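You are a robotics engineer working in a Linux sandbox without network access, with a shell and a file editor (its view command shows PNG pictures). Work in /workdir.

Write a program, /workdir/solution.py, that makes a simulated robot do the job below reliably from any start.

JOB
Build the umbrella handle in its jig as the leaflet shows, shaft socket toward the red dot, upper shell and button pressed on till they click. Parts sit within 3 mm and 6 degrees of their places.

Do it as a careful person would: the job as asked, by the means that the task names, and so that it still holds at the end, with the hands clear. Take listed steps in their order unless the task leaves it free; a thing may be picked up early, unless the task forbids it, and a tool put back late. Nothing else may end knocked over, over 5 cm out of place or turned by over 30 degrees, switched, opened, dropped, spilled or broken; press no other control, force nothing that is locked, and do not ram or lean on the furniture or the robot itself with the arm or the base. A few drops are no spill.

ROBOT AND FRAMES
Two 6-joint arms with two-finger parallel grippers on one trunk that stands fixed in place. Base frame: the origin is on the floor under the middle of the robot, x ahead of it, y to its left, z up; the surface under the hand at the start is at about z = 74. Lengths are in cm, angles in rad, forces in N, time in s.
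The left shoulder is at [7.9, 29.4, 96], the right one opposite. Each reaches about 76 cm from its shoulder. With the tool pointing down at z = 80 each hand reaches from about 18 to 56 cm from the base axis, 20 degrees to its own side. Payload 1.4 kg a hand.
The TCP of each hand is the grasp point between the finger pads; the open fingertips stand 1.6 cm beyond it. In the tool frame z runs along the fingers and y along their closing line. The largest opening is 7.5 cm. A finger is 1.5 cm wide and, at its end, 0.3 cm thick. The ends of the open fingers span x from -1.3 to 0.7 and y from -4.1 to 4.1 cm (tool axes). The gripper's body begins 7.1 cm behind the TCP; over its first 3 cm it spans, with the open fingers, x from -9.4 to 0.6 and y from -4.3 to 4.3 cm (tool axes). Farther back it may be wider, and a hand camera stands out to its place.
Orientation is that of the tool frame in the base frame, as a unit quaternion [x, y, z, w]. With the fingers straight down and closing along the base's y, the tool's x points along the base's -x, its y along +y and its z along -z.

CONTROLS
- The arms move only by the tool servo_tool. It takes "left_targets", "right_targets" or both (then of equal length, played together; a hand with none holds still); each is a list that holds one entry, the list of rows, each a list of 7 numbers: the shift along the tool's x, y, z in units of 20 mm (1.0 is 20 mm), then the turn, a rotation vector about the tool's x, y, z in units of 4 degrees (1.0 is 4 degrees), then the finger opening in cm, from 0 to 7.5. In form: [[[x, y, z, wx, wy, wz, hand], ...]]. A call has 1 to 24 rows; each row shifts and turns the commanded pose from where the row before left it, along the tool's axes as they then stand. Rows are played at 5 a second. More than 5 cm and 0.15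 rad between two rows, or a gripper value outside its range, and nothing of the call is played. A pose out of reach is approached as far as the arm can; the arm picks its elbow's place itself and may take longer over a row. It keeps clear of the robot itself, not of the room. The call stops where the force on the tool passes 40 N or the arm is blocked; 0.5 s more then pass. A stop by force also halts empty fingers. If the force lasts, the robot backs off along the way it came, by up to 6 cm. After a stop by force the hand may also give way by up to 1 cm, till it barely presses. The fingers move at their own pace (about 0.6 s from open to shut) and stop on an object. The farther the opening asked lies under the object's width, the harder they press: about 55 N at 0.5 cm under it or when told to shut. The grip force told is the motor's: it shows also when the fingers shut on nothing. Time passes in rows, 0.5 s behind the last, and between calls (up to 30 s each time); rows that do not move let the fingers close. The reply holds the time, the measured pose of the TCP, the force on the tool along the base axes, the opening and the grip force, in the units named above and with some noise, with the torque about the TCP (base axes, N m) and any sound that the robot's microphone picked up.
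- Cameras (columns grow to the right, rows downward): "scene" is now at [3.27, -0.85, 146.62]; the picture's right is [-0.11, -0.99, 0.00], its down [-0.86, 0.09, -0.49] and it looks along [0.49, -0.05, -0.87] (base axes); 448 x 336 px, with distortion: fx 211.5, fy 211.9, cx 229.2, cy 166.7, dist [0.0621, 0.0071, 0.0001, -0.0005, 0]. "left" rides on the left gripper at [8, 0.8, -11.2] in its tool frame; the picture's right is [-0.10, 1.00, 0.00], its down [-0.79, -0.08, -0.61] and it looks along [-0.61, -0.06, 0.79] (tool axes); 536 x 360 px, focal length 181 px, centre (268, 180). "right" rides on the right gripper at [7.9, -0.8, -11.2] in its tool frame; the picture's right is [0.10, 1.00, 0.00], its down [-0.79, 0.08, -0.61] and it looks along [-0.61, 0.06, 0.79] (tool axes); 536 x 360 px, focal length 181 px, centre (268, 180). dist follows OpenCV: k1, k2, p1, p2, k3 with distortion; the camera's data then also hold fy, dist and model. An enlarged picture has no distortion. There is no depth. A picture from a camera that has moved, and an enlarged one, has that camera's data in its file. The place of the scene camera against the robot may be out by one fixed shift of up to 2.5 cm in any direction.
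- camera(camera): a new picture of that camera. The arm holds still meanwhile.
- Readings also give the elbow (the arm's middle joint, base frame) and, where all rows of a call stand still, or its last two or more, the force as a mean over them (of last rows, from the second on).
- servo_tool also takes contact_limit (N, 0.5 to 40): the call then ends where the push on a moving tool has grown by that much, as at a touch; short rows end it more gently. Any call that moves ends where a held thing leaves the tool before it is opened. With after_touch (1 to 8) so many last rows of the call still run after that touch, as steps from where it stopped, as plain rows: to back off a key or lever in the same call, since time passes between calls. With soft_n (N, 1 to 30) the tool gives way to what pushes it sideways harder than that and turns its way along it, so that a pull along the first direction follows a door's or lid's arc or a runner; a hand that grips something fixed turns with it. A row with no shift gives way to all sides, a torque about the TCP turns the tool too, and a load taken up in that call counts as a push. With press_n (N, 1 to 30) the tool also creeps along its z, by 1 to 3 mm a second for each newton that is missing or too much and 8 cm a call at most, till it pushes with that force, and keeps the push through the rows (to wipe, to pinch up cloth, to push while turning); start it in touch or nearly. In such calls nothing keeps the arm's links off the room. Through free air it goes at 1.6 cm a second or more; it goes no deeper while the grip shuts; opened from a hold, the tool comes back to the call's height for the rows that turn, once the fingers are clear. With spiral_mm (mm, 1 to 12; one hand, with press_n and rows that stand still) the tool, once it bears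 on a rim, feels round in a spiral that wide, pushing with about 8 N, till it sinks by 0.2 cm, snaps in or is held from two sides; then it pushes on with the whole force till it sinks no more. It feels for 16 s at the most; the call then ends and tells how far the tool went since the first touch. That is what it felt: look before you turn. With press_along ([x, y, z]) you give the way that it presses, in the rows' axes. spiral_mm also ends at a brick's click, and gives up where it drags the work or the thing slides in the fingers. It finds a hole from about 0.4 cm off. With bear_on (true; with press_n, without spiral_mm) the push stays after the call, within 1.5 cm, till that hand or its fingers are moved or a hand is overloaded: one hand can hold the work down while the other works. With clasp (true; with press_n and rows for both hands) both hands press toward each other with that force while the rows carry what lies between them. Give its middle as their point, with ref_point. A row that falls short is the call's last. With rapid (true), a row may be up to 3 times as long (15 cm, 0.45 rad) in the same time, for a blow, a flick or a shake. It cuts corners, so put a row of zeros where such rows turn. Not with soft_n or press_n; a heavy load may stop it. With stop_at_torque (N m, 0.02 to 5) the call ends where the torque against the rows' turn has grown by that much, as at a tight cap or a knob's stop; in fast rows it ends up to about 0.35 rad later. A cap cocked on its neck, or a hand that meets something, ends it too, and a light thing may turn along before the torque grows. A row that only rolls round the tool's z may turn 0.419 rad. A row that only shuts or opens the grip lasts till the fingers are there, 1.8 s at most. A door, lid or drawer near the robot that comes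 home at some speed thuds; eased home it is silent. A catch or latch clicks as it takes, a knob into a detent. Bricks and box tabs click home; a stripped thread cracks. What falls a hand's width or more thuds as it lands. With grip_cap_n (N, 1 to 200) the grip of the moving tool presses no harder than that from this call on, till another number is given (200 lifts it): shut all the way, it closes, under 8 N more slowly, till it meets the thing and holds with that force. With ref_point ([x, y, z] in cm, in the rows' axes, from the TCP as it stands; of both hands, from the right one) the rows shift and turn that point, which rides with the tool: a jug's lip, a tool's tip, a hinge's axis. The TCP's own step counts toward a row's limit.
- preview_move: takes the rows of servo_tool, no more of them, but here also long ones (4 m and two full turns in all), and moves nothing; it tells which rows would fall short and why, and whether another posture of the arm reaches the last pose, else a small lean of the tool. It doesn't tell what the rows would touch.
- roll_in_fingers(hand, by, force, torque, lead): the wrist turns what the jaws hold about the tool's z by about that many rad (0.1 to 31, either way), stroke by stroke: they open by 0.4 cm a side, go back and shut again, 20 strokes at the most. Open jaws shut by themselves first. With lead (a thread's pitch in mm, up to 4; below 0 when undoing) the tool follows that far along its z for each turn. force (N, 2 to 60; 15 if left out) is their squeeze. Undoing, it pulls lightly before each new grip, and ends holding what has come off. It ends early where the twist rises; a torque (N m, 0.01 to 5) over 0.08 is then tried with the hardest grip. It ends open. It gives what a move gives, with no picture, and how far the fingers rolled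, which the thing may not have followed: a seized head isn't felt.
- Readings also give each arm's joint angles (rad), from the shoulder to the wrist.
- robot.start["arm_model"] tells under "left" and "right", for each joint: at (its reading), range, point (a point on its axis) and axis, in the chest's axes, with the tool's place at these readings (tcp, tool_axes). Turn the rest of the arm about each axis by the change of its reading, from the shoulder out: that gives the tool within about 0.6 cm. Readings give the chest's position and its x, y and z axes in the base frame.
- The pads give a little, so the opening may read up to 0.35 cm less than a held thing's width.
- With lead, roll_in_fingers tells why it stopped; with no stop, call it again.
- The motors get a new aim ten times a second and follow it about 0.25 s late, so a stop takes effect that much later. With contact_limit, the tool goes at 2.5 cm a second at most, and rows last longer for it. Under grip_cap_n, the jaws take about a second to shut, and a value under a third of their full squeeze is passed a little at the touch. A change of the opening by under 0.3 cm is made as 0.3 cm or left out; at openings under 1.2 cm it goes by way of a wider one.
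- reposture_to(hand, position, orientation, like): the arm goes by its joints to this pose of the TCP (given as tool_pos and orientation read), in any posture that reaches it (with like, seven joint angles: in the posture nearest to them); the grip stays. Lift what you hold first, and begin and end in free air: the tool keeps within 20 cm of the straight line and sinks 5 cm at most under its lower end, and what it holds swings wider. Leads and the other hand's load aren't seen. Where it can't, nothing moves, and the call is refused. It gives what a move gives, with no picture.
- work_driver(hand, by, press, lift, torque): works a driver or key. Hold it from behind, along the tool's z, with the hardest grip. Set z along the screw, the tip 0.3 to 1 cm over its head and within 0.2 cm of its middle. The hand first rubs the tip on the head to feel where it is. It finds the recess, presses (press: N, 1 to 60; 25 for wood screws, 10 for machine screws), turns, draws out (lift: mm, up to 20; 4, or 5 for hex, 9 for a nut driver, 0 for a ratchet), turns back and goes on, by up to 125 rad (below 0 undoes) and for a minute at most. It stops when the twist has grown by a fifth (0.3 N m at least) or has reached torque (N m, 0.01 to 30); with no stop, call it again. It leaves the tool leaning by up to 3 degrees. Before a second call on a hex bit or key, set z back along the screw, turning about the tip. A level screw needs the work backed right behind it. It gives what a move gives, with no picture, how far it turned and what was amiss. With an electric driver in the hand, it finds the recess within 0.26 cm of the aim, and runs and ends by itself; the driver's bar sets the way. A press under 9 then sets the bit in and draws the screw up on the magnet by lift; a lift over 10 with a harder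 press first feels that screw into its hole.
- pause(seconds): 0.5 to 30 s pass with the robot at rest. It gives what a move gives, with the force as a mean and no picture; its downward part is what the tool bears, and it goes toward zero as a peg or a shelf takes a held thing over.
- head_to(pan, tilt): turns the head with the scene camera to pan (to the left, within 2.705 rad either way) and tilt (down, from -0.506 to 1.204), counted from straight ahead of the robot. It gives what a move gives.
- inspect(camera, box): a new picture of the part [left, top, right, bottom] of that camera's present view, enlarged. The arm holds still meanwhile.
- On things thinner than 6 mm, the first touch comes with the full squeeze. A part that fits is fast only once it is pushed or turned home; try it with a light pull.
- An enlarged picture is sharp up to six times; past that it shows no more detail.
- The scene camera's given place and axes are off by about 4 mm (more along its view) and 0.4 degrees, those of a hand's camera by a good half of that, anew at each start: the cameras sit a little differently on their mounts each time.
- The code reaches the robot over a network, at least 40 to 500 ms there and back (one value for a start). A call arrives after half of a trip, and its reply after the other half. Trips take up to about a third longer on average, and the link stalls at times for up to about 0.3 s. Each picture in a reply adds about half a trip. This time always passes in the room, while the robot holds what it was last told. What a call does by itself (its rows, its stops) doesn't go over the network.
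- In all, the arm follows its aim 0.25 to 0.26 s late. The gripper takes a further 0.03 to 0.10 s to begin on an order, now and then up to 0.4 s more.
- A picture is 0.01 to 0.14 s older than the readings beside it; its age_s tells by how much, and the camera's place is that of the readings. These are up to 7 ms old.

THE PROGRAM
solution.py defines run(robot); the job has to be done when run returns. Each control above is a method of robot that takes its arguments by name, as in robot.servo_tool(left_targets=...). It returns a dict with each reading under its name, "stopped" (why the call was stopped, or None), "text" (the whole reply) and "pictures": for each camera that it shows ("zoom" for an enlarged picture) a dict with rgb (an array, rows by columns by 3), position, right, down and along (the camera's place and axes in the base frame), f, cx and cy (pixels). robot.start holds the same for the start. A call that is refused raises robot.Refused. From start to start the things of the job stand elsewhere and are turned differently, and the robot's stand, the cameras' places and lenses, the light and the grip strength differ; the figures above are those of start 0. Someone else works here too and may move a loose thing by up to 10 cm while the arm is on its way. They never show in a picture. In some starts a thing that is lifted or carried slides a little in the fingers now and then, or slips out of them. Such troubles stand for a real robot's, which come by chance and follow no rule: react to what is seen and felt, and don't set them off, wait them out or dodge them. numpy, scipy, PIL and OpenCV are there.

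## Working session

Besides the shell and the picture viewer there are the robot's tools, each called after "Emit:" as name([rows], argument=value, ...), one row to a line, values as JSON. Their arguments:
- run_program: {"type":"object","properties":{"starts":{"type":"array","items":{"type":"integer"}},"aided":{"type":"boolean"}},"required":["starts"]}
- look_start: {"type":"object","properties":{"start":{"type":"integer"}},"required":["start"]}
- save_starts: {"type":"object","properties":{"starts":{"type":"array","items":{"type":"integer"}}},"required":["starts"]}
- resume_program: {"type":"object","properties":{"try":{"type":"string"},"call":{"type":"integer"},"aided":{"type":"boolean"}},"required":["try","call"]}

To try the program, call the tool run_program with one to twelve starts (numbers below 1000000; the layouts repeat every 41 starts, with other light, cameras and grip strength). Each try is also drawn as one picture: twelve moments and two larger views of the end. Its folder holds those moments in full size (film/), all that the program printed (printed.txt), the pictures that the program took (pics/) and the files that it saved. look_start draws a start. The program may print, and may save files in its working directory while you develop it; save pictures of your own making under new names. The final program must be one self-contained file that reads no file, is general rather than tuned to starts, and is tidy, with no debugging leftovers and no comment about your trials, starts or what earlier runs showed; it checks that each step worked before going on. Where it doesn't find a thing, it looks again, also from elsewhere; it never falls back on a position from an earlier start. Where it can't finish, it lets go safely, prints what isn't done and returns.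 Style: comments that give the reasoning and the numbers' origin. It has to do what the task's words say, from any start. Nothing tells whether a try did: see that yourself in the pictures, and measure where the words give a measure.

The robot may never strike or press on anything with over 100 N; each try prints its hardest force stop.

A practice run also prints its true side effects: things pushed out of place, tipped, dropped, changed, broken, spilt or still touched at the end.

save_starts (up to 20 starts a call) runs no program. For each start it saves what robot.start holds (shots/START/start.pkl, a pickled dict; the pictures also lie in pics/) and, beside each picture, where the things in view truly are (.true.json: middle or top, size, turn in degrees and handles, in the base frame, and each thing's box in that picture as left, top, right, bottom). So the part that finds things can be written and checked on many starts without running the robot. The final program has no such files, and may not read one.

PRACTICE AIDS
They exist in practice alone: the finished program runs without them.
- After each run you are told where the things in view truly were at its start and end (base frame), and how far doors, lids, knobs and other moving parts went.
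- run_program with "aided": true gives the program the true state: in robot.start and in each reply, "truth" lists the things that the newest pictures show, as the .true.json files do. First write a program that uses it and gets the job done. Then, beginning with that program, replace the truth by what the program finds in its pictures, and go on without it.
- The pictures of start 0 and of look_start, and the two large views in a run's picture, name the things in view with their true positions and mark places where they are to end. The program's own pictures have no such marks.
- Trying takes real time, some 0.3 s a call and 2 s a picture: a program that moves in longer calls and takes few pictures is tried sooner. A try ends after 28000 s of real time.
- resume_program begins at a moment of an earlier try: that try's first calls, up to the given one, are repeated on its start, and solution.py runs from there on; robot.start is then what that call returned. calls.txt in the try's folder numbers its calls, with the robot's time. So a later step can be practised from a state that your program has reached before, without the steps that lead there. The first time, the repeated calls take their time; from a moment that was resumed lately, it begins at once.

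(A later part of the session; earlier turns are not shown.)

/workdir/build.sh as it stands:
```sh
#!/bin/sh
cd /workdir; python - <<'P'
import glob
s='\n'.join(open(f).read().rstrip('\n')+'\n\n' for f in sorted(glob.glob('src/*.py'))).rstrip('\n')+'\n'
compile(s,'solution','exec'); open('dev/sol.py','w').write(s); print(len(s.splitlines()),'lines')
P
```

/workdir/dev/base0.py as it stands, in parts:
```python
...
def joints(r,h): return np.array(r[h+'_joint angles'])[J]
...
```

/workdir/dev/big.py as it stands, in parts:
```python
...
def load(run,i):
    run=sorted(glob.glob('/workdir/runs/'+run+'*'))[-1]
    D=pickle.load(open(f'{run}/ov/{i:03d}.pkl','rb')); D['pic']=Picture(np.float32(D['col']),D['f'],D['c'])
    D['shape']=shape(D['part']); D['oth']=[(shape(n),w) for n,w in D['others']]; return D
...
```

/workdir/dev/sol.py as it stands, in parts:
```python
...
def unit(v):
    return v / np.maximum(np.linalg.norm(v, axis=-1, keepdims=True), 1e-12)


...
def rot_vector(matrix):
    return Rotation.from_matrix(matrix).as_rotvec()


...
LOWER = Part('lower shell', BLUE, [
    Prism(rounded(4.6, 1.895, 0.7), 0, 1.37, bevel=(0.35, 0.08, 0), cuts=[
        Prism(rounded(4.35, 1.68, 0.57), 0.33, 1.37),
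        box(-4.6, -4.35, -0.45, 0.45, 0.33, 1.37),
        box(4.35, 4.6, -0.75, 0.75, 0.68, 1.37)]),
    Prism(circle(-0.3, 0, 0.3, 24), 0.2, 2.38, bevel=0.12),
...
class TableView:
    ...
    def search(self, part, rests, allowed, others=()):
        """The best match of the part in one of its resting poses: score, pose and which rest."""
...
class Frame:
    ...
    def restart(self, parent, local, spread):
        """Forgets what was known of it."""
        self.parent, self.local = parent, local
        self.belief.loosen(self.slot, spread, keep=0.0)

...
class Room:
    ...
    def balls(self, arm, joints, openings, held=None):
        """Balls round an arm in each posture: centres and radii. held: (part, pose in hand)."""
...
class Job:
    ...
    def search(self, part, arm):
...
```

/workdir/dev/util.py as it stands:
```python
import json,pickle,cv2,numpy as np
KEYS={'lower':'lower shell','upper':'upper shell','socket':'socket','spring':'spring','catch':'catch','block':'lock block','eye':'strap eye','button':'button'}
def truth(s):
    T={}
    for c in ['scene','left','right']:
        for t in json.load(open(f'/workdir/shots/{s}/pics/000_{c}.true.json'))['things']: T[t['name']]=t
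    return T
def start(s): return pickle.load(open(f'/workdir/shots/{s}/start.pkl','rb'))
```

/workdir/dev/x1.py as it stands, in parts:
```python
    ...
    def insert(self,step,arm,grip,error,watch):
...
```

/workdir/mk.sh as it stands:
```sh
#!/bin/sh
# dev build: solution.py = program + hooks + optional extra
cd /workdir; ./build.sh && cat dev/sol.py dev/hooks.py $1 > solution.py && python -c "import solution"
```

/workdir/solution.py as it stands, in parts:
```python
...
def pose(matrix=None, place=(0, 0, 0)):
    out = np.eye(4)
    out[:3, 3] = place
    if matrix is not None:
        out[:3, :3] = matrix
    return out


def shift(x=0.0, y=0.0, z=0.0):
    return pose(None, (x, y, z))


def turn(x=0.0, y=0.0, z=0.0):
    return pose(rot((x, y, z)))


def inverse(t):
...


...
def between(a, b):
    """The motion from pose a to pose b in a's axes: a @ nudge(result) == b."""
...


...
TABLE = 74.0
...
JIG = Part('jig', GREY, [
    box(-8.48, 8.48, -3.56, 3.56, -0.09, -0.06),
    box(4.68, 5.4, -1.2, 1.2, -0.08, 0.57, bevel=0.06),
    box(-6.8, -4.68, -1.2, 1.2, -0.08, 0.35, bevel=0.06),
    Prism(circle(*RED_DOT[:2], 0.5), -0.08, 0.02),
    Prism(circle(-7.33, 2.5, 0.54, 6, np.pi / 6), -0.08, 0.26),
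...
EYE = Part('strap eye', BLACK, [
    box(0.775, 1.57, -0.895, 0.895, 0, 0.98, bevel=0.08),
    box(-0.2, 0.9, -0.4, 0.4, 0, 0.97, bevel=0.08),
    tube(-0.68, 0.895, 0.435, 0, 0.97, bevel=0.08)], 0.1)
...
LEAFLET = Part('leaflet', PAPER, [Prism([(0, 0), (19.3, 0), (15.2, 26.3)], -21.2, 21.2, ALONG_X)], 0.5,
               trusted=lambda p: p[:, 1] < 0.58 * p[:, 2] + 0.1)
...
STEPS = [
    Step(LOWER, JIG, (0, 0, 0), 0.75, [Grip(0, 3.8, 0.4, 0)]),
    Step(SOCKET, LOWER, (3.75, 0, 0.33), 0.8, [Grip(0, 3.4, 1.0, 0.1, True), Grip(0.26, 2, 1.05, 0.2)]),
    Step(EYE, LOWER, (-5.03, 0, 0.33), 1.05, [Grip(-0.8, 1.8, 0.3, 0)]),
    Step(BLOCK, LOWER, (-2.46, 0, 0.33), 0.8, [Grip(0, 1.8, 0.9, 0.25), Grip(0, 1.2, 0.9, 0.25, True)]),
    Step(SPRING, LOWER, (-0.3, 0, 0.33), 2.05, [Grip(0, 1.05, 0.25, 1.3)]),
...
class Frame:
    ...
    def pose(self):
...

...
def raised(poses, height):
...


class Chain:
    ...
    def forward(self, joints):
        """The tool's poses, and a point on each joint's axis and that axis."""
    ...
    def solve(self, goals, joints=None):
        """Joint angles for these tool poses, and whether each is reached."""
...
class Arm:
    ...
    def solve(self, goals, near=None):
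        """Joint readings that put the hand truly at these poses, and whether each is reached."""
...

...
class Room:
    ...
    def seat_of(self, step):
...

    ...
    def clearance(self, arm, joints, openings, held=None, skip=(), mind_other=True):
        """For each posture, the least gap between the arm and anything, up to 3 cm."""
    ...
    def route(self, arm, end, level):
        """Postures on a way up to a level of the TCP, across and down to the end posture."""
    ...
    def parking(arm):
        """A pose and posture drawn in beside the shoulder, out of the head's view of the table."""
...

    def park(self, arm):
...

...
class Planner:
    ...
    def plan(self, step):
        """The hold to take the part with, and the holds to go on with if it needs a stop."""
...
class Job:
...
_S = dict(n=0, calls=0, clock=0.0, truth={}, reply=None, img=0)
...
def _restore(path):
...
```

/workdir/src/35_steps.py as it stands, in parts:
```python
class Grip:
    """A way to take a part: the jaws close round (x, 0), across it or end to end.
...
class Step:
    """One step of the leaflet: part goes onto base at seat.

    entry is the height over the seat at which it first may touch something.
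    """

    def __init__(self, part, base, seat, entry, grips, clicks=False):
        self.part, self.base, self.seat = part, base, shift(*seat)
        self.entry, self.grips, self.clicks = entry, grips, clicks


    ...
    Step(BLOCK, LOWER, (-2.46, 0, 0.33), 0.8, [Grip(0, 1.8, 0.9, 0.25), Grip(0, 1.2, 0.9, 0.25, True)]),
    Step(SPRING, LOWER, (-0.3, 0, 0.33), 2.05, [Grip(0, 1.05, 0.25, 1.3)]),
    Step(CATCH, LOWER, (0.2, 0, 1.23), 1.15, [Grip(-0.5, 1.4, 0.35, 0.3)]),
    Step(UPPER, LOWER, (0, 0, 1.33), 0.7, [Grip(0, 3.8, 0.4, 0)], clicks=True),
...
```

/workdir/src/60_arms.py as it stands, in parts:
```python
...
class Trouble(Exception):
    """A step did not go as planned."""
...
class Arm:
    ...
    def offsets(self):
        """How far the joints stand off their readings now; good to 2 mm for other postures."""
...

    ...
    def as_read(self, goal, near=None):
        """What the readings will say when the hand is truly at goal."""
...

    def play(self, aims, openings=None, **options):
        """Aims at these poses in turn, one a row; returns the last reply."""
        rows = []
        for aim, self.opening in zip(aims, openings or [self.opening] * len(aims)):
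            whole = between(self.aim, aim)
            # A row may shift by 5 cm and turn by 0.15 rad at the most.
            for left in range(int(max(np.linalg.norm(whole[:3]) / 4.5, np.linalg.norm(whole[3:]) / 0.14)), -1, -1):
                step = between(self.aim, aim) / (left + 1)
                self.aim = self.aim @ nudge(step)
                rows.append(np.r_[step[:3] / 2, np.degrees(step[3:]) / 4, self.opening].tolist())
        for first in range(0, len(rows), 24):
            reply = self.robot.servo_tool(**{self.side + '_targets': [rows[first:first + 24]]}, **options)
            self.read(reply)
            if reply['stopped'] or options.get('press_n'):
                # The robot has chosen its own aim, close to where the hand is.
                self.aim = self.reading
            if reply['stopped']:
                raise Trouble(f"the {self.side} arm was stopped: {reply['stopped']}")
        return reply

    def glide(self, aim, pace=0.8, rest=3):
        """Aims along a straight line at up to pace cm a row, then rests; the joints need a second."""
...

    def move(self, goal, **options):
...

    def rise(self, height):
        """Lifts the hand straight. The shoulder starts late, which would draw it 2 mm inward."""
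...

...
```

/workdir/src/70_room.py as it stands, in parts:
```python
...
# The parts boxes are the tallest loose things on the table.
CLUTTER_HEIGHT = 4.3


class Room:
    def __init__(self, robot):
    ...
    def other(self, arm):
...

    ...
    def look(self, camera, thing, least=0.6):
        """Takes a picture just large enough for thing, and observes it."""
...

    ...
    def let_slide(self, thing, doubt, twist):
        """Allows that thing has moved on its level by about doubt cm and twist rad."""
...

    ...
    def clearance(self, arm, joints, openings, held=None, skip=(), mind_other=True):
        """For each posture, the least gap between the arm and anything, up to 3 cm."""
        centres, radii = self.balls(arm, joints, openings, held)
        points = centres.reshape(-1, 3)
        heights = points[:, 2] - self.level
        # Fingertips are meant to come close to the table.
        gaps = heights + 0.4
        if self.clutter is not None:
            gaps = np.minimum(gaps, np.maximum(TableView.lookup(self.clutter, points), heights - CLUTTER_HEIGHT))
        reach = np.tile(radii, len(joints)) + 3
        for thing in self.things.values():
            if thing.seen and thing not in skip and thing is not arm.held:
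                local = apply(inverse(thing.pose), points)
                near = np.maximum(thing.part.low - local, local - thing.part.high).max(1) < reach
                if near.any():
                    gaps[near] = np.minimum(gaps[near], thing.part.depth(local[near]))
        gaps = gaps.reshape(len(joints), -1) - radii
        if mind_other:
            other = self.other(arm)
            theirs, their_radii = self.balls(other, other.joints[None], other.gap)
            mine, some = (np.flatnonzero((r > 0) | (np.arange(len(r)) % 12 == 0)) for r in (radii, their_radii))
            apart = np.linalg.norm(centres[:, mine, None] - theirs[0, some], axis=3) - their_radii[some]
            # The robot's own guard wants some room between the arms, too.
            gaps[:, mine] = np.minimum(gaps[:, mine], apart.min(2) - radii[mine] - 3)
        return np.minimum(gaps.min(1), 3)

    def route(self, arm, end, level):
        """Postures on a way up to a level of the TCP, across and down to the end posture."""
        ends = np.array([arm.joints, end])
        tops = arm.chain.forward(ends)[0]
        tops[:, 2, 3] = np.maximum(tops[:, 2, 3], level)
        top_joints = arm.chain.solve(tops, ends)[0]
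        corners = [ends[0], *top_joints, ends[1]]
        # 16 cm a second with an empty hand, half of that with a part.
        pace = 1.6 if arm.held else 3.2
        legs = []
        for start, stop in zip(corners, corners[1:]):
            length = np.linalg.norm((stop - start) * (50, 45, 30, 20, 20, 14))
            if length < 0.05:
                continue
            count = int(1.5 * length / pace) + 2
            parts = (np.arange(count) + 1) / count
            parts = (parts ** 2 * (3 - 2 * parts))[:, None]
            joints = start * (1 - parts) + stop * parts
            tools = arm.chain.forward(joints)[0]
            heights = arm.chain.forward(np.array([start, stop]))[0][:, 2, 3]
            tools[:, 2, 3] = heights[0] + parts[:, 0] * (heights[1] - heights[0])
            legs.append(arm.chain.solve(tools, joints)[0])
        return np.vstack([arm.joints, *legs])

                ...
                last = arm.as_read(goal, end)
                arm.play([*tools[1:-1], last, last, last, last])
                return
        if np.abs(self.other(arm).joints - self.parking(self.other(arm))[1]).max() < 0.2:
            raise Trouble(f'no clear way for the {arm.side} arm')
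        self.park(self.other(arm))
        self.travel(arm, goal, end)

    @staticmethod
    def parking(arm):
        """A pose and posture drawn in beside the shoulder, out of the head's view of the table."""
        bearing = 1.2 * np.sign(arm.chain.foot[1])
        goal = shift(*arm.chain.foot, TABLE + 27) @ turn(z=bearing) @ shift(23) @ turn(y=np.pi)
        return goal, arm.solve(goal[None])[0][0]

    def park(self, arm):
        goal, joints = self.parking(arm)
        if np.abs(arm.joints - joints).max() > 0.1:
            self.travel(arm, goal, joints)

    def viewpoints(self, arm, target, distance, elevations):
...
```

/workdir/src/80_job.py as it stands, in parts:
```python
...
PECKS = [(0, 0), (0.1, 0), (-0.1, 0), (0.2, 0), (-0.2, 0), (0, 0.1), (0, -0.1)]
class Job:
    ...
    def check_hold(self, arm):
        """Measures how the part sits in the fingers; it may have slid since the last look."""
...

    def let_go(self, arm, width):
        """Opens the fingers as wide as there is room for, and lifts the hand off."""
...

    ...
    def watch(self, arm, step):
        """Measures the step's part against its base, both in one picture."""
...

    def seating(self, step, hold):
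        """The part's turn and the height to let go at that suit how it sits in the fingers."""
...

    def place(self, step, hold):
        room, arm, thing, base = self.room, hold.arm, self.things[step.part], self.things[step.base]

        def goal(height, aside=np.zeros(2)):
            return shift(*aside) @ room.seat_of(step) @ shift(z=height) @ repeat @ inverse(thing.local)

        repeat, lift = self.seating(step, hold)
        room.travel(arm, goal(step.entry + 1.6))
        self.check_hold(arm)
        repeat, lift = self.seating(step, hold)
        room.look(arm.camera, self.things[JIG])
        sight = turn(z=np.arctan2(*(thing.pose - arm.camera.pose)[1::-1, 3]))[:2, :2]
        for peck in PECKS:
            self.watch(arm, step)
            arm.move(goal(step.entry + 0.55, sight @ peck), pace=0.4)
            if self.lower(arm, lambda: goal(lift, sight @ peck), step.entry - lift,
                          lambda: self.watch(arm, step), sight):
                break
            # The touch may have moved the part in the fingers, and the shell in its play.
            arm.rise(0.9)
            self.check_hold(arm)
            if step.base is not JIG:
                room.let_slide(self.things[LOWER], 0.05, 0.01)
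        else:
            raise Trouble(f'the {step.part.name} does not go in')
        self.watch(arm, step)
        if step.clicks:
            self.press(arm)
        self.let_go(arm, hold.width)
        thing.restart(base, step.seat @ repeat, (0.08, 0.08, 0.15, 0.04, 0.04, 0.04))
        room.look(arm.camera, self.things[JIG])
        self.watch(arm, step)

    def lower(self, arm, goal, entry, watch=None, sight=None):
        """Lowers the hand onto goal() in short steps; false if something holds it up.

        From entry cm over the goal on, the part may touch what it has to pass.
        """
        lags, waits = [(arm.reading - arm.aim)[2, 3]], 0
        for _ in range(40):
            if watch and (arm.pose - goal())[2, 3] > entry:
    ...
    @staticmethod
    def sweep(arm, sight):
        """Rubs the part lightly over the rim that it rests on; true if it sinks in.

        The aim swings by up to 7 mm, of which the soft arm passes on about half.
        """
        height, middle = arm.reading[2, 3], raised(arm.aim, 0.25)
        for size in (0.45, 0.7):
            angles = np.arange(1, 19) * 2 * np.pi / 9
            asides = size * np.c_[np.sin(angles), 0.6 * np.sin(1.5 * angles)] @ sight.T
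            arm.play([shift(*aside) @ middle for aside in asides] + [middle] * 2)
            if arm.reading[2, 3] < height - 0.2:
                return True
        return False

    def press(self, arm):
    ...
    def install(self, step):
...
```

View /workdir/runs/022_start6/film.png

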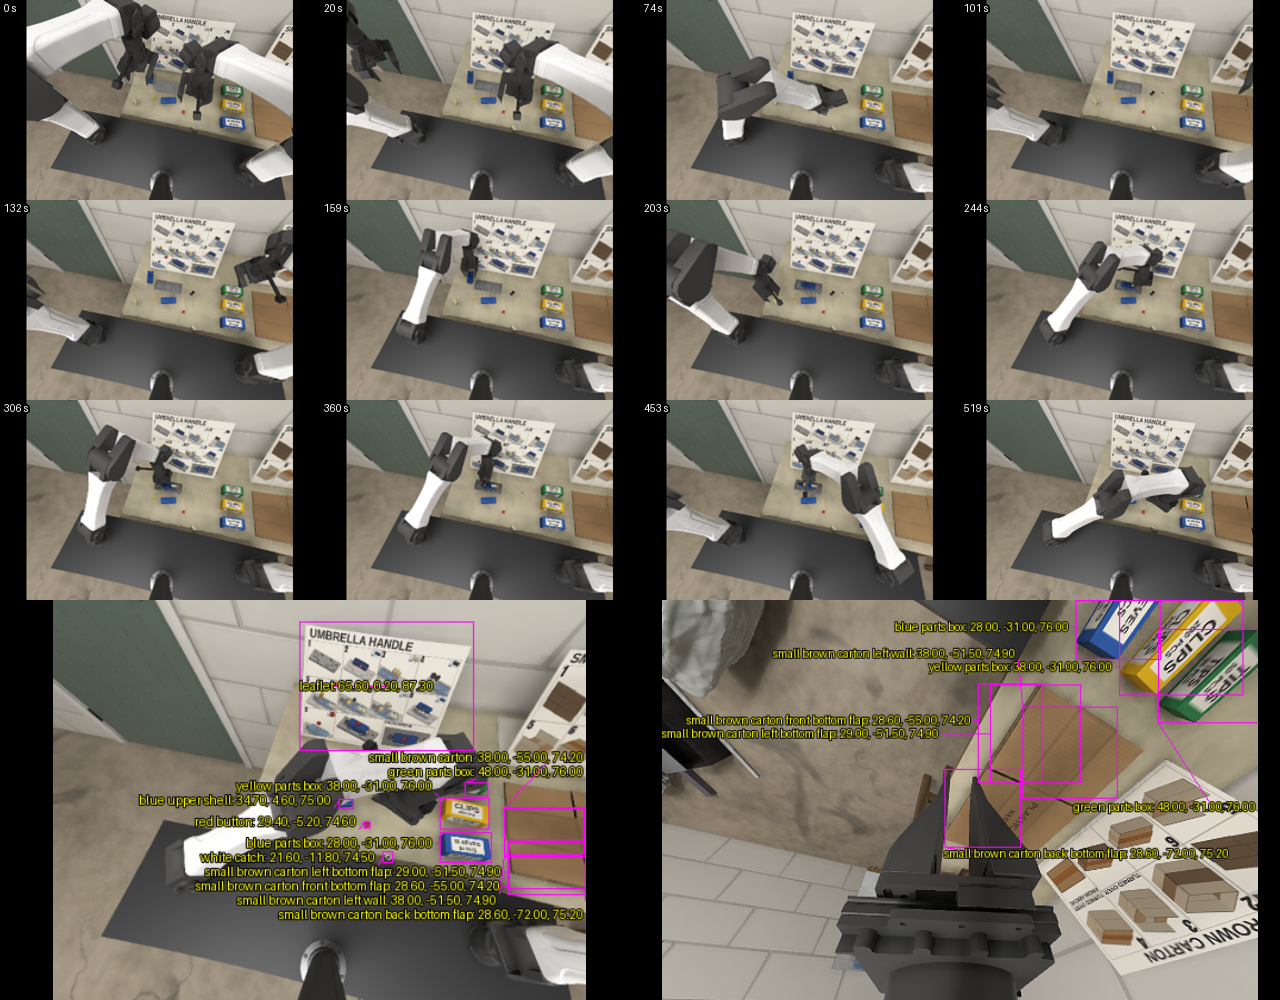

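```bash
cd /workdir; cat > dev/x4.py <<'E'
def _custom(robot):
    job=Job(robot); room=job.room; arm=job.arms[0]
    room.park(job.arms[1])
    out=[]
    def prev(goal):
        mid=raised(goal,12); rows=[]; cur=arm.aim
        for g in (mid,goal):
            st=between(cur,g); cur=g; rows.append(np.r_[st[:3]/2,np.degrees(st[3:])/4,3].tolist())
        r=robot.preview_move(left_targets=[rows]); return r['text']
    for y in (-12,0,12):
      for yaw,pitch in ((0,0),(0,-15),(0,25),(-60,0),(-60,25),(-100,0),(50,0)):
        for x in (30,26,22,18,14):
            g=shift(x,y,75.8)@turn(z=np.radians(yaw))@turn(y=-np.radians(pitch))@np.diag([-1,1,-1,1.])
            j,ok=arm.chain.solve(g[None])
            if not ok[0]: continue
            t=prev(g); out.append((x,y,yaw,pitch,g,j[0],t))
    _pk.dump(out,open('prev.pkl','wb'))
    print(out[0][-1]); print(out[4][-1])
E
./mk.sh dev/x4.py; cd dev; cat > q2.py <<'E'
import sys; sys.path.insert(0,'/workdir'); import os; os.chdir('/workdir/tmp')
import solution as S, numpy as np
from solution import *
S._S['proxy']=None
job=S._restore('/workdir/runs/022_start0/ck_2_129.pkl'); room=job.room; st=STEPS[2]
hold,onward=job.planner.plan(st); arm=hold.arm; th=job.things[EYE]
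for a in job.arms:
    g,j=room.parking(a); a.joints=j; a.reading=a.chain.forward(j[None])[0][0]
g=raised(th.pose@hold.hand,1.7); arm.joints=arm.solve(g[None])[0][0]; arm.reading=arm.chain.forward(arm.joints[None])[0][0]; arm.gap=1.7
th.local=inverse(hold.hand); th.parent=arm; arm.held=th
goal=room.seat_of(st)@shift(z=st.entry+1.6)@hold.hand; end=arm.solve(goal[None])[0][0]
print(arm.joints,end, room.things[LEAFLET].pose[:3,3],room.things[JIG].pose[:3,3])
for level in TABLE+np.array([0,5,10,19,31]):
    J=room.route(arm,end,level); gaps=room.clearance(arm,J,arm.gap,(th.part,th.local))
    print(level,gaps.round(1))
E
python q2.py
```

```text
1873 lines
[0.731 1.202 0.751 0.814 1.648 0.184] [0.399 1.254 0.545 1.454 1.899 1.978] [60.867  5.829 73.895] [53.176  6.325 74.903]
74.0 [2.2 2.2 2.2 2.2 2.2 2.2 1.9 1.5 1.4 1.2 1.2 1.1 1.1 1.2 1.3 1.2 0.8 0.5 0.4 0.4 0.2 0.2 0.5 0.2 0.4 0.4 0.4 0.6 1.2 1.5 1.5 1.6 1.6 1.6]
79.0 [2.2 2.7 3.  2.9 2.9 2.8 2.6 2.5 2.2 2.  2.  2.  1.7 1.8 1.8 1.9 1.6 1.5 0.9 0.8 0.6 0.6 0.3 0.3 0.5 0.3 0.4 0.5 0.5 0.7 1.3 1.5 1.6 1.6 1.6 1.6]
84.0 [2.2 2.4 2.9 3.  3.  3.  3.  3.  3.  3.  3.  3.  3.  3.  3.  3.  3.  3.  3.  3.  3.  3.  3.  2.9 2.8 2.6 2.5 2.4 2.2 2.1 2.  1.8 1.7 1.7 1.6 1.5 1.5 1.9 2.1 2.2 2.2 2.2 2.1 2.  1.8 1.7 1.6]
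93.0 [2.2 2.2 2.2 2.3 2.4 2.4 2.2 2.4 2.6 2.8 3.  3.  3.  3.  3.  3.  3.  3.  3.  3.  3.  3.  3.  3.  3.  3.  3.  3.  3.  3.  3.  3.  3.  3.  3.  3.  3.  2.8 2.6 2.5 2.5 2.5 2.7 2.9 3.  3.  3.  3.  3.  3.  2.8 2.5 1.9 1.6]
105.0 [2.2 2.2 2.2 2.3 2.4 2.4 2.3 2.4 2.6 2.8 3.  3.  2.9 2.7 2.8 2.7 2.8 2.9 2.9 2.9 2.9 2.9 2.9 2.9 2.9 2.9 2.9 2.8 2.8 2.8 2.8 2.8 3.  3.  3.  2.9 2.6 2.2 1.7 1.5 1.1 1.2 1.  1.3 1.3 1.3 1.4 1.4 1.4 1.4 1.5 1.5 1.6 1.6]
```

Emit:
run_program(starts=[6], aided=true)

```text
start 6: the program ran to its end; ended at 21 s after 105 calls; force stops 0; side effects: none; picture: runs/023_start6/film.png
truly, at the start (base frame, cm): blue lower shell middle [48.2, 19.2, 75.2], turned -168.0 degrees; cream shaft socket middle [29.7, 23.6, 75.0], turned 55.0 degrees; white catch middle [21.6, -11.8, 74.5], turned 51.0 degrees; yellow lock block middle [34.0, 13.2, 74.8], turned -83.0 degrees; black strap eye middle [42.5, -8.7, 74.5], turned -35.0 degrees; blue upper shell middle [34.7, 4.6, 75.0], turned -76.0 degrees; red button middle [29.4, -5.2, 74.6], turned -159.0 degrees; blue parts box middle [28.0, -31.0, 76.0], turned -86.0 degrees; yellow parts box middle [38.0, -31.0, 76.0], turned -93.0 degrees; green parts box middle [48.0, -31.0, 76.0], turned -88.0 degrees; leaflet middle [65.6, 0.2, 87.3], turned -90.0 degrees
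truly, at the end (base frame, cm): blue lower shell middle [48.2, 19.2, 75.2], turned -168.0 degrees; cream shaft socket middle [29.7, 23.6, 75.0], turned 55.0 degrees; white catch middle [21.6, -11.8, 74.5], turned 51.0 degrees; yellow lock block middle [34.0, 13.2, 74.8], turned -83.0 degrees; black strap eye middle [42.5, -8.7, 74.5], turned -35.0 degrees; blue upper shell middle [34.7, 4.6, 75.0], turned -76.0 degrees; red button middle [29.4, -5.2, 74.6], turned -159.0 degrees; small brown carton left bottom flap middle [29.0, -51.5, 74.9], turned to 0.0 degrees (shut 90.0, open 0.0); small brown carton front bottom flap middle [28.6, -55.0, 74.2], turned to 0.0 degrees (shut 90.0, open 0.0); small brown carton back bottom flap middle [28.6, -72.0, 75.2], turned to 0.0 degrees (shut 90.0, open 0.0); small brown carton left wall middle [38.0, -51.5, 74.9], turned to 2.0 degrees (shut 90.0, open 0.0); blue parts box middle [28.0, -31.0, 76.0], turned -86.0 degrees; small brown carton middle [38.0, -55.0, 74.2], turned -90.0 degrees; small brown carton back wall middle [38.0, -72.0, 75.2], turned to 178.0 degrees (shut 90.0, open 0.0); yellow parts box middle [38.0, -31.0, 76.0], turned -93.0 degrees; small brown carton left top flap middle [47.0, -51.5, 74.9], turned to 0.0 degrees (shut 90.0, open 0.0)
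truly, parts that move: small brown carton left bottom flap turns from 90 (shut) to 0 (open) degrees: 0 at the start, 0 to 0 on the way, 0 at the end; small brown carton left wall turns from 90 (shut) to 0 (open) degrees: 2 at the start, 2 to 2 on the way, 2 at the end; small brown carton front bottom flap turns from 90 (shut) to 0 (open) degrees: 0 at the start, 0 to 0 on the way, 0 at the end; small brown carton left top flap turns from 90 (shut) to 0 (open) degrees: 0 at the start, 0 to 0 on the way, 0 at the end; small brown carton front top flap turns from 90 (shut) to 0 (open) degrees: 0 at the start, 0 to 0 on the way, 0 at the end; small brown carton back bottom flap turns from 90 (shut) to 0 (open) degrees: 0 at the start, 0 to 0 on the way, 0 at the end; small brown carton back wall turns from 90 (shut) to 0 (open) degrees: 178 at the start, 178 to 178 on the way, 178 at the end
every row is in reach
left hand would fall short: row 2 (row 2: the arm would meet the robot's body; short by 11.9 cm and 0.0 rad; no clear posture reaches the last pose from here)
calls 105 clock 12 real 35 cpu 2
```

```bash
cd /workdir/dev; cat > q3.py <<'E'
from t import *
import re,types
from util import start
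job=Job(types.SimpleNamespace(start=start(6))); room=job.room; arm=job.arms[0]
for x,y,yaw,pitch,g,j,t in pickle.load(open('../runs/023_start6/prev.pkl','rb')):
    c,r=room.balls(arm,j[None],3.); c=c[0]; n=len(r)-15
    low=(c[:n,2]-r[:n]); 
    # least x of hand, with height
    i=np.argmin(c[:n,0]-r[:n])
    m=re.search(r'row (\d): ([^;]*); short by ([\d.]+) cm',t)
    print(x,y,yaw,pitch,'| minx %.1f z %.1f'%(c[i,0]-r[i],c[i,2]-r[i]), m.groups() if m else 'ok')
E
python q3.py | sed "s/the arm would meet the robot's//" | awk '{printf "%s;  ", $0; if (NR%2==0) print ""}'
```

```text
30 -12 0 0 | minx 18.3 z 84.9 ok;  26 -12 0 0 | minx 14.3 z 84.9 ok;  
22 -12 0 0 | minx 10.3 z 84.9 ok;  18 -12 0 0 | minx 6.3 z 84.9 ok;  
14 -12 0 0 | minx 2.3 z 84.9 ('2', " body", '11.9');  26 -12 0 -15 | minx 17.7 z 86.7 ('1', 'joint 4 at its end (1 is at the shoulder)', '2.4');  
22 -12 0 -15 | minx 13.7 z 86.7 ok;  18 -12 0 -15 | minx 9.7 z 86.7 ok;  
14 -12 0 -15 | minx 5.7 z 86.7 ('2', " body", '12.0');  30 -12 0 25 | minx 14.0 z 80.1 ('2', " body", '3.7');  
26 -12 0 25 | minx 10.0 z 80.1 ('2', " body", '4.4');  22 -12 0 25 | minx 6.0 z 80.1 ('2', " body", '4.4');  
18 -12 0 25 | minx 2.0 z 80.1 ('2', " body", '8.2');  14 -12 0 25 | minx -2.0 z 80.1 ('2', " body", '12.0');  
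30 -12 -60 0 | minx 22.6 z 84.9 ('1', 'joint 4 at its end (1 is at the shoulder)', '2.9');  26 -12 -60 0 | minx 18.6 z 84.9 ok;  
22 -12 -60 0 | minx 14.6 z 84.9 ('2', " body", '4.9');  18 -12 -60 0 | minx 10.6 z 84.9 ('2', " body", '11.8');  
14 -12 -60 0 | minx 6.6 z 84.9 ('2', " body", '11.9');  30 -12 -60 25 | minx 20.5 z 80.1 ok;  
26 -12 -60 25 | minx 16.5 z 80.1 ok;  22 -12 -60 25 | minx 12.5 z 80.1 ('2', " body", '7.2');  
18 -12 -60 25 | minx 8.5 z 80.1 ('2', " body", '12.0');  14 -12 -60 25 | minx 4.5 z 80.1 ('2', " body", '12.0');  
30 -12 -100 0 | minx 23.1 z 82.0 ('1', 'joint 4 at its end (1 is at the shoulder)', '1.6');  26 -12 -100 0 | minx 19.1 z 82.0 ok;  
22 -12 -100 0 | minx 15.1 z 82.0 ('2', " body", '7.6');  18 -12 -100 0 | minx 11.1 z 82.0 ('2', " body", '11.8');  
14 -12 -100 0 | minx 7.1 z 82.0 ('2', " body", '11.8');  30 -12 50 0 | minx 21.4 z 84.9 ok;  
26 -12 50 0 | minx 17.4 z 84.9 ok;  22 -12 50 0 | minx 13.4 z 84.9 ok;  
30 0 0 0 | minx 18.3 z 84.9 ok;  26 0 0 0 | minx 14.3 z 84.9 ok;  
22 0 0 0 | minx 10.3 z 84.9 ok;  18 0 0 0 | minx 6.3 z 84.9 ok;  
14 0 0 0 | minx 2.3 z 84.9 ('2', " body", '11.9');  30 0 0 -15 | minx 21.7 z 86.7 ok;  
26 0 0 -15 | minx 17.7 z 86.7 ok;  22 0 0 -15 | minx 13.7 z 86.7 ok;  
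18 0 0 -15 | minx 9.7 z 86.7 ok;  14 0 0 -15 | minx 5.7 z 86.7 ('2', " body", '12.0');  
30 0 0 25 | minx 14.0 z 80.1 ('2', " body", '3.7');  26 0 0 25 | minx 10.0 z 80.1 ('2', " body", '4.5');  
22 0 0 25 | minx 6.0 z 80.1 ('2', " body", '4.4');  18 0 0 25 | minx 2.0 z 80.1 ('2', " body", '8.1');  
14 0 0 25 | minx -2.0 z 80.1 ('2', " body", '12.0');  30 0 -60 0 | minx 22.6 z 84.9 ok;  
26 0 -60 0 | minx 18.6 z 84.9 ok;  22 0 -60 0 | minx 14.6 z 84.9 ('2', " body", '4.9');  
18 0 -60 0 | minx 10.6 z 84.9 ('2', " body", '11.9');  14 0 -60 0 | minx 6.6 z 84.9 ('2', " body", '11.9');  
30 0 -60 25 | minx 20.5 z 80.1 ok;  26 0 -60 25 | minx 16.5 z 80.1 ok;  
22 0 -60 25 | minx 12.5 z 80.1 ('2', " body", '7.2');  18 0 -60 25 | minx 8.5 z 80.1 ('2', " body", '12.0');  
14 0 -60 25 | minx 4.5 z 80.1 ('2', " body", '12.0');  30 0 -100 0 | minx 23.1 z 82.0 ok;  
26 0 -100 0 | minx 19.1 z 82.0 ok;  22 0 -100 0 | minx 15.1 z 82.0 ('2', " body", '7.6');  
18 0 -100 0 | minx 11.1 z 82.0 ('2', " body", '11.8');  14 0 -100 0 | minx 7.1 z 82.0 ('2', " body", '11.8');  
30 0 50 0 | minx 21.4 z 84.9 ok;  26 0 50 0 | minx 17.4 z 84.9 ok;  
22 0 50 0 | minx 13.4 z 84.9 ok;  18 0 50 0 | minx 9.4 z 84.9 ('2', " body", '11.9');  
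14 0 50 0 | minx 5.4 z 84.9 ('2', " body", '11.9');  30 12 0 0 | minx 18.3 z 84.9 ok;  
26 12 0 0 | minx 14.3 z 84.9 ok;  22 12 0 0 | minx 10.3 z 84.9 ok;  
18 12 0 0 | minx 6.3 z 84.9 ok;  14 12 0 0 | minx 2.3 z 84.9 ('2', " body", '11.9');  
30 12 0 -15 | minx 21.7 z 86.7 ok;  26 12 0 -15 | minx 17.7 z 86.7 ok;  
22 12 0 -15 | minx 13.7 z 86.7 ok;  18 12 0 -15 | minx 9.7 z 86.7 ok;  
14 12 0 -15 | minx 5.7 z 86.7 ('2', " body", '12.0');  30 12 0 25 | minx 14.0 z 80.1 ('2', " body", '3.7');  
26 12 0 25 | minx 10.0 z 80.1 ('2', " body", '4.5');  22 12 0 25 | minx 6.0 z 80.1 ('2', " body", '4.5');  
18 12 0 25 | minx 2.0 z 80.1 ('2', " body", '8.1');  14 12 0 25 | minx -2.0 z 80.1 ('2', " body", '12.0');  
30 12 -60 0 | minx 22.6 z 84.9 ok;  26 12 -60 0 | minx 18.6 z 84.9 ok;  
22 12 -60 0 | minx 14.6 z 84.9 ('2', " body", '4.9');  18 12 -60 0 | minx 10.6 z 84.9 ('2', " body", '11.9');  
14 12 -60 0 | minx 6.6 z 84.9 ('2', " body", '11.9');  30 12 -60 25 | minx 20.5 z 80.1 ok;  
26 12 -60 25 | minx 16.5 z 80.1 ok;  22 12 -60 25 | minx 12.5 z 80.1 ('2', " body", '7.2');  
18 12 -60 25 | minx 8.5 z 80.1 ('2', " body", '12.0');  14 12 -60 25 | minx 4.5 z 80.1 ('1', " body", '3.4');  
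30 12 -100 0 | minx 23.1 z 82.0 ok;  26 12 -100 0 | minx 19.1 z 82.0 ok;  
22 12 -100 0 | minx 15.1 z 82.0 ('2', " body", '7.6');  18 12 -100 0 | minx 11.1 z 82.0 ('2', " body", '11.8');  
14 12 -100 0 | minx 7.1 z 82.0 ('2', " body", '11.8');  30 12 50 0 | minx 21.4 z 84.9 ok;  
26 12 50 0 | minx 17.4 z 84.9 ok;  22 12 50 0 | minx 13.4 z 84.9 ok;  
18 12 50 0 | minx 9.4 z 84.9 ('2', " body", '11.9');  14 12 50 0 | minx 5.4 z 84.9 ('2', " body", '11.9');  
```

```bash
cd /workdir; python - <<'E'
import re
def sub(f,a,b):
    s=open(f).read(); assert s.count(a)==1,(f,a,s.count(a)); open(f,'w').write(s.replace(a,b))
sub('src/60_arms.py','''            if reply['stopped'] or options.get('press_n'):
                # The robot has chosen its own aim, close to where the hand is.
                self.aim = self.reading
            if reply['stopped']:
                raise Trouble(f"the {self.side} arm was stopped: {reply['stopped']}")
''','''            short = 'out of reach' in reply['text']
            if reply['stopped'] or short or options.get('press_n'):
                # The robot has chosen its own aim, close to where the hand is.
                self.aim = self.reading
            if reply['stopped']:
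                raise Trouble(f"the {self.side} arm was stopped: {reply['stopped']}")
            if short and (first + 24 < len(rows) or np.linalg.norm((aims[-1] - self.aim)[:3, 3]) > 1.5):
                raise Trouble(f'the {self.side} arm fell short')
''')
sub('src/70_room.py','''CLUTTER_HEIGHT = 4.3
''','''CLUTTER_HEIGHT = 4.3
# The arms stand on a plinth; the robot's guard keeps the hands before or over this edge (x, z).
PLINTH = (17.4, 85.0)
''')
sub('src/70_room.py','''        gaps = gaps.reshape(len(joints), -1) - radii
        if mind_other:''','''        gaps = gaps.reshape(len(joints), -1) - radii
        # The guard goes by the readings.
        read = self.balls(arm, joints - arm.offsets(), openings, held)[0]
        beyond = read[..., ::2] - PLINTH
        gaps = np.minimum(gaps, np.linalg.norm(np.maximum(beyond, 0), axis=2) - radii)
        if mind_other:''')
s=open('src/70_room.py').read()
a=s.index('    def route(self'); b=s.index('    @staticmethod\n    def parking')
s=s[:a]+'''    def route(self, arm, end, level, inward):
        """Postures on a way up to a level of the TCP, across and down to the end posture.

        The way across lies inward cm nearer to the shoulder than its ends.
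        """
        ends = np.array([arm.joints, end])
        tops = arm.chain.forward(ends)[0]
        tops[:, 2, 3] = np.maximum(tops[:, 2, 3], level)
        tops[:, :2, 3] += inward * unit(arm.chain.foot - tops[:, :2, 3])
        top_joints = arm.chain.solve(tops, ends)[0]
        corners = [ends[0], *top_joints, ends[1]]
        # 16 cm a second with an empty hand, half of that with a part.
        pace = 1.6 if arm.held else 3.2
        legs = []
        for start, stop in zip(corners, corners[1:]):
            length = np.linalg.norm((stop - start) * (50, 45, 30, 20, 20, 14))
            if length < 0.05:
                continue
            count = int(1.5 * length / pace) + 2
            parts = (np.arange(count) + 1) / count
            parts = (parts ** 2 * (3 - 2 * parts))[:, None]
            joints = start * (1 - parts) + stop * parts
            tools = arm.chain.forward(joints)[0]
            heights = arm.chain.forward(np.array([start, stop]))[0][:, 2, 3]
            tools[:, 2, 3] = heights[0] + parts[:, 0] * (heights[1] - heights[0])
            legs.append(arm.chain.solve(tools, joints)[0])
        return np.vstack([arm.joints, *legs])

    def clearest_way(self, arm, end):
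        """The tool's poses on the lowest clear way, or else the clearest, and the room it lacks."""
        held = arm.held and (arm.held.part, arm.held.local)
        best = None, np.inf
        for height, inward in itertools.product((0, 3.5, 5, 7, 10, 14, 19, 25, 31), (0, 4)):
            joints = self.route(arm, end, TABLE + height, inward)
            gaps = self.clearance(arm, joints, arm.gap, held)
            # The hand strays by about 1 cm while it moves; the ends are as near as they are.
            tools = arm.chain.forward(joints)[0]
            from_ends = [np.linalg.norm(tools[:, :3, 3] - tools[i, :3, 3], axis=1) for i in (0, -1)]
            wanted = np.minimum(gaps[0] + 0.2 * from_ends[0], gaps[-1] + 0.2 * from_ends[1]) - 0.3
            lack = np.max(np.minimum(wanted, 1.3 if held else 2.0) - gaps)
            if lack < best[1]:
                best = tools, lack
            if lack <= 0:
                break
        return best

    def travel(self, arm, goal, end=None):
        """Takes the hand to goal by the lowest clear way; a part that slips then falls least."""
        if end is None:
            end, reached = (each[0] for each in arm.solve(goal[None]))
            if not reached:
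                raise Trouble(f'the {arm.side} arm does not reach there')
        tools, lack = self.clearest_way(arm, end)
        if lack > 0 and not self.is_parked(self.other(arm)):
            self.park(self.other(arm))
            tools, lack = self.clearest_way(arm, end)
        if lack > 0.8:
            raise Trouble(f'no clear way for the {arm.side} arm')
        last = arm.as_read(goal, end)
        arm.play([*tools[1:-1], last, last, last, last])

'''+s[b:]
s=s.replace('''    def park(self, arm):
        goal, joints = self.parking(arm)
        if np.abs(arm.joints - joints).max() > 0.1:
            self.travel(arm, goal, joints)
''','''    def is_parked(self, arm):
        return np.abs(arm.joints - self.parking(arm)[1]).max() < 0.1

    def park(self, arm):
        if not self.is_parked(arm):
            goal, joints = self.parking(arm)
            tools = self.clearest_way(arm, joints)[0]
            arm.play([*tools[1:], tools[-1], tools[-1]])
''')
open('src/70_room.py','w').write(s)

s=open('src/80_job.py').read()
a=s.index('    def place(self'); b=s.index('    @staticmethod\n    def sweep')
s=s[:a]+'''    def place(self, step, hold):
        room, arm, thing, base = self.room, hold.arm, self.things[step.part], self.things[step.base]

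        def goal(height):
            return shift(*aside) @ room.seat_of(step) @ shift(z=height) @ repeat @ inverse(thing.local)

        aside = error = np.zeros(3)
        repeat, lift = self.seating(step, hold)
        room.travel(arm, goal(step.entry + 1.6))
        self.check_hold(arm)
        repeat, lift = self.seating(step, hold)
        room.look(arm.camera, self.things[JIG])
        sight = unit((thing.pose - arm.camera.pose)[:3, 3])
        axes = turn(z=np.arctan2(sight[1], sight[0]))[:3, :2]
        for peck in [PECKS[0]] * step.one_rim + PECKS:
            aside = error + axes @ peck
            self.watch(arm, step)
            arm.move(goal(step.entry + 0.7), pace=0.4)
            left = self.lower(arm, lambda: goal(lift), step.entry - lift, lambda: self.watch(arm, step))
            # Where there is but one rim, the height of the touch tells the error along the line of sight.
            surprise = np.clip(lift + left - step.entry, -0.35, 0.35) * step.one_rim
            if left and abs(surprise) > 0.07:
                error = error + sight * surprise / sight[2]
            elif left and self.sweep(arm, axes):
                left = self.lower(arm, lambda: goal(lift), np.inf)
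            self.watch(arm, step)
            if not left and np.linalg.norm((goal(lift) - arm.pose)[:2, 3]) < 0.5:
                break
            # The touch may have moved the part in the fingers, and the shell in its play.
            arm.rise(max(0, step.entry + 0.9 - (arm.pose - goal(0))[2, 3]))
            self.check_hold(arm)
            if step.base is not JIG:
                room.let_slide(self.things[LOWER], 0.05, 0.01)
        else:
            raise Trouble(f'the {step.part.name} does not go in')
        if step.clicks:
            self.press(arm)
            self.watch(arm, step)
        self.let_go(arm, hold.width)
        thing.restart(base, step.seat @ repeat, (0.08, 0.08, 0.15, 0.04, 0.04, 0.04))
        room.look(arm.camera, self.things[JIG])
        self.watch(arm, step)

    def lower(self, arm, goal, entry, watch=None):
        """Lowers the hand onto goal() in short steps; returns how far over it it is held up, or 0.

        From entry cm over the goal on, the part may touch what it has to pass.
        """
        lags, waits = [], 0
        for _ in range(30):
            if watch and (arm.pose - goal())[2, 3] > entry - 0.2:
                watch()
            miss, twist = (goal() - arm.pose)[:3, 3], rot_vector(arm.pose[:3, :3].T @ goal()[:3, :3])
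            above, lag = -miss[2] - entry, (arm.reading - arm.aim)[:3, 3]
            if miss[2] > -0.08:
                return 0.0
            # In free air the hand trails its aim by up to 4 mm; each one more is a push of 0.5 N.
            if above > 0.4 or not lags:
                lags.append(min(lag[2], 0.4))
            elif lag[2] > np.median(lags) + (0.6 if above > -0.35 else 0.9):
                break
            aside = 0.6 * miss[:2]
            # Against a wall the aim would run away, and the part would bind.
            aside[(np.abs(lag[:2]) > 0.5) & (aside * lag[:2] < 0)] = 0
            waiting = 0 < above < 0.45 and np.linalg.norm(miss[:2]) > 0.08 and waits < 4
            waits += waiting
            down = 0.0 if waiting else min(0.22 if above > -0.35 else 0.3, 0.05 - miss[2])
            arm.glide(shift(*aside, -down) @ arm.aim @ turn(*0.4 * twist * (above > 0)), rest=2)
        return -miss[2] * (miss[2] < -0.25)

'''+s[b:]
s=s.replace('''    def sweep(arm, sight):''','''    def sweep(arm, axes):''').replace("@ sight.T\n            arm.play","@ axes.T\n            arm.play").replace("raised(arm.aim, 0.25)","raised(arm.aim, 0.35)")
open('src/80_job.py','w').write(s)
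sub('src/35_steps.py','''    entry is the height over the seat at which it first may touch something.
    """

    def __init__(self, part, base, seat, entry, grips, clicks=False):
        self.part, self.base, self.seat = part, base, shift(*seat)
        self.entry, self.grips, self.clicks = entry, grips, clicks''','''    entry is the height over the seat at which it first may touch something;
    with one_rim, there is no other height at which it can get stuck.
    """

    def __init__(self, part, base, seat, entry, grips, one_rim=False, clicks=False):
        self.part, self.base, self.seat = part, base, shift(*seat)
        self.entry, self.grips, self.one_rim, self.clicks = entry, grips, one_rim, clicks''')
sub('src/35_steps.py','[Grip(0, 1.05, 0.25, 1.3)])','[Grip(0, 1.05, 0.25, 1.3)], one_rim=True)')
sub('src/35_steps.py','[Grip(-0.5, 1.4, 0.35, 0.3)])','[Grip(-0.5, 1.4, 0.35, 0.3)], one_rim=True)')
E
cat > dev/x5.py <<'E'
def _custom(robot):
    job=_restore('/workdir/runs/022_start6/ck_4_216.pkl'); _S['terr']=1
    for step in STEPS[4:]: job.install(step)
E
./mk.sh dev/x5.py; sed -n 214,219p runs/022_start6/calls.txt | cut -c1-200
```

```text
1906 lines
214 363.1 s servo_tool
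215 363.2 s inspect
216 363.6 s inspect
217 370.4 s servo_tool
218 375.8 s servo_tool
219 376.8 s servo_tool
```

Emit:
resume_program(try="022_start6", call=216, aided=true)

```text
start 6: the program ran to its end; ended at 670 s after 215 calls; force stops 0; side effects: uh button is still touched; picture: runs/024_start6/film.png
truly, at the start (base frame, cm): blue lower shell middle [48.2, 19.2, 75.2], turned -168.0 degrees; cream shaft socket middle [29.7, 23.6, 75.0], turned 55.0 degrees; white catch middle [21.6, -11.8, 74.5], turned 51.0 degrees; yellow lock block middle [34.0, 13.2, 74.8], turned -83.0 degrees; black strap eye middle [42.5, -8.7, 74.5], turned -35.0 degrees; blue upper shell middle [34.7, 4.6, 75.0], turned -76.0 degrees; red button middle [29.4, -5.2, 74.6], turned -159.0 degrees; blue parts box middle [28.0, -31.0, 76.0], turned -86.0 degrees; yellow parts box middle [38.0, -31.0, 76.0], turned -93.0 degrees; green parts box middle [48.0, -31.0, 76.0], turned -88.0 degrees; leaflet middle [65.6, 0.2, 87.3], turned -90.0 degrees
truly, at the end (base frame, cm): blue lower shell middle [36.4, 6.5, 76.2], turned -86.0 degrees; cream shaft socket middle [36.6, 2.8, 75.9], turned -86.0 degrees; white catch middle [36.4, 6.3, 75.3], turned -85.0 degrees; yellow lock block middle [36.2, 9.0, 75.6], turned -86.0 degrees; black strap eye middle [36.1, 11.5, 76.5], turned -86.0 degrees; blue upper shell middle [36.4, 6.5, 75.0], turned -86.0 degrees; red button middle [29.2, -3.9, 74.7], turned -161.0 degrees; blue parts box middle [28.0, -31.0, 76.0], turned -86.0 degrees; yellow parts box middle [38.0, -31.0, 76.0], turned -93.0 degrees; small brown carton left bottom flap middle [29.0, -51.5, 74.9], turned to 0.0 degrees (shut 90.0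, open 0.0); small brown carton front bottom flap middle [28.6, -55.0, 74.2], turned to 0.0 degrees (shut 90.0, open 0.0); green parts box middle [48.0, -31.0, 76.0], turned -88.0 degrees; small brown carton left wall middle [38.0, -51.5, 74.9], turned to 2.0 degrees (shut 90.0, open 0.0); small brown carton back bottom flap middle [28.6, -72.0, 75.2], turned to 0.0 degrees (shut 90.0, open 0.0); small brown carton middle [38.0, -55.0, 74.2], turned -90.0 degrees; leaflet middle [65.6, 0.2, 87.3], turned -90.0 degrees
truly, parts that move: small brown carton left bottom flap turns from 90 (shut) to 0 (open) degrees: 0 at the start, 0 to 0 on the way, 0 at the end; small brown carton left wall turns from 90 (shut) to 0 (open) degrees: 2 at the start, 2 to 2 on the way, 2 at the end; small brown carton front bottom flap turns from 90 (shut) to 0 (open) degrees: 0 at the start, 0 to 0 on the way, 0 at the end; small brown carton left top flap turns from 90 (shut) to 0 (open) degrees: 0 at the start, 0 to 0 on the way, 0 at the end; small brown carton front top flap turns from 90 (shut) to 0 (open) degrees: 0 at the start, 0 to 0 on the way, 0 at the end; small brown carton back bottom flap turns from 90 (shut) to 0 (open) degrees: 0 at the start, 0 to 0 on the way, 0 at the end; small brown carton back wall turns from 90 (shut) to 0 (open) degrees: 178 at the start, 178 to 178 on the way, 178 at the end
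EXC Trouble('the button sits too badly in the fingers')
calls 431 clock 670 real 471 cpu 36
```

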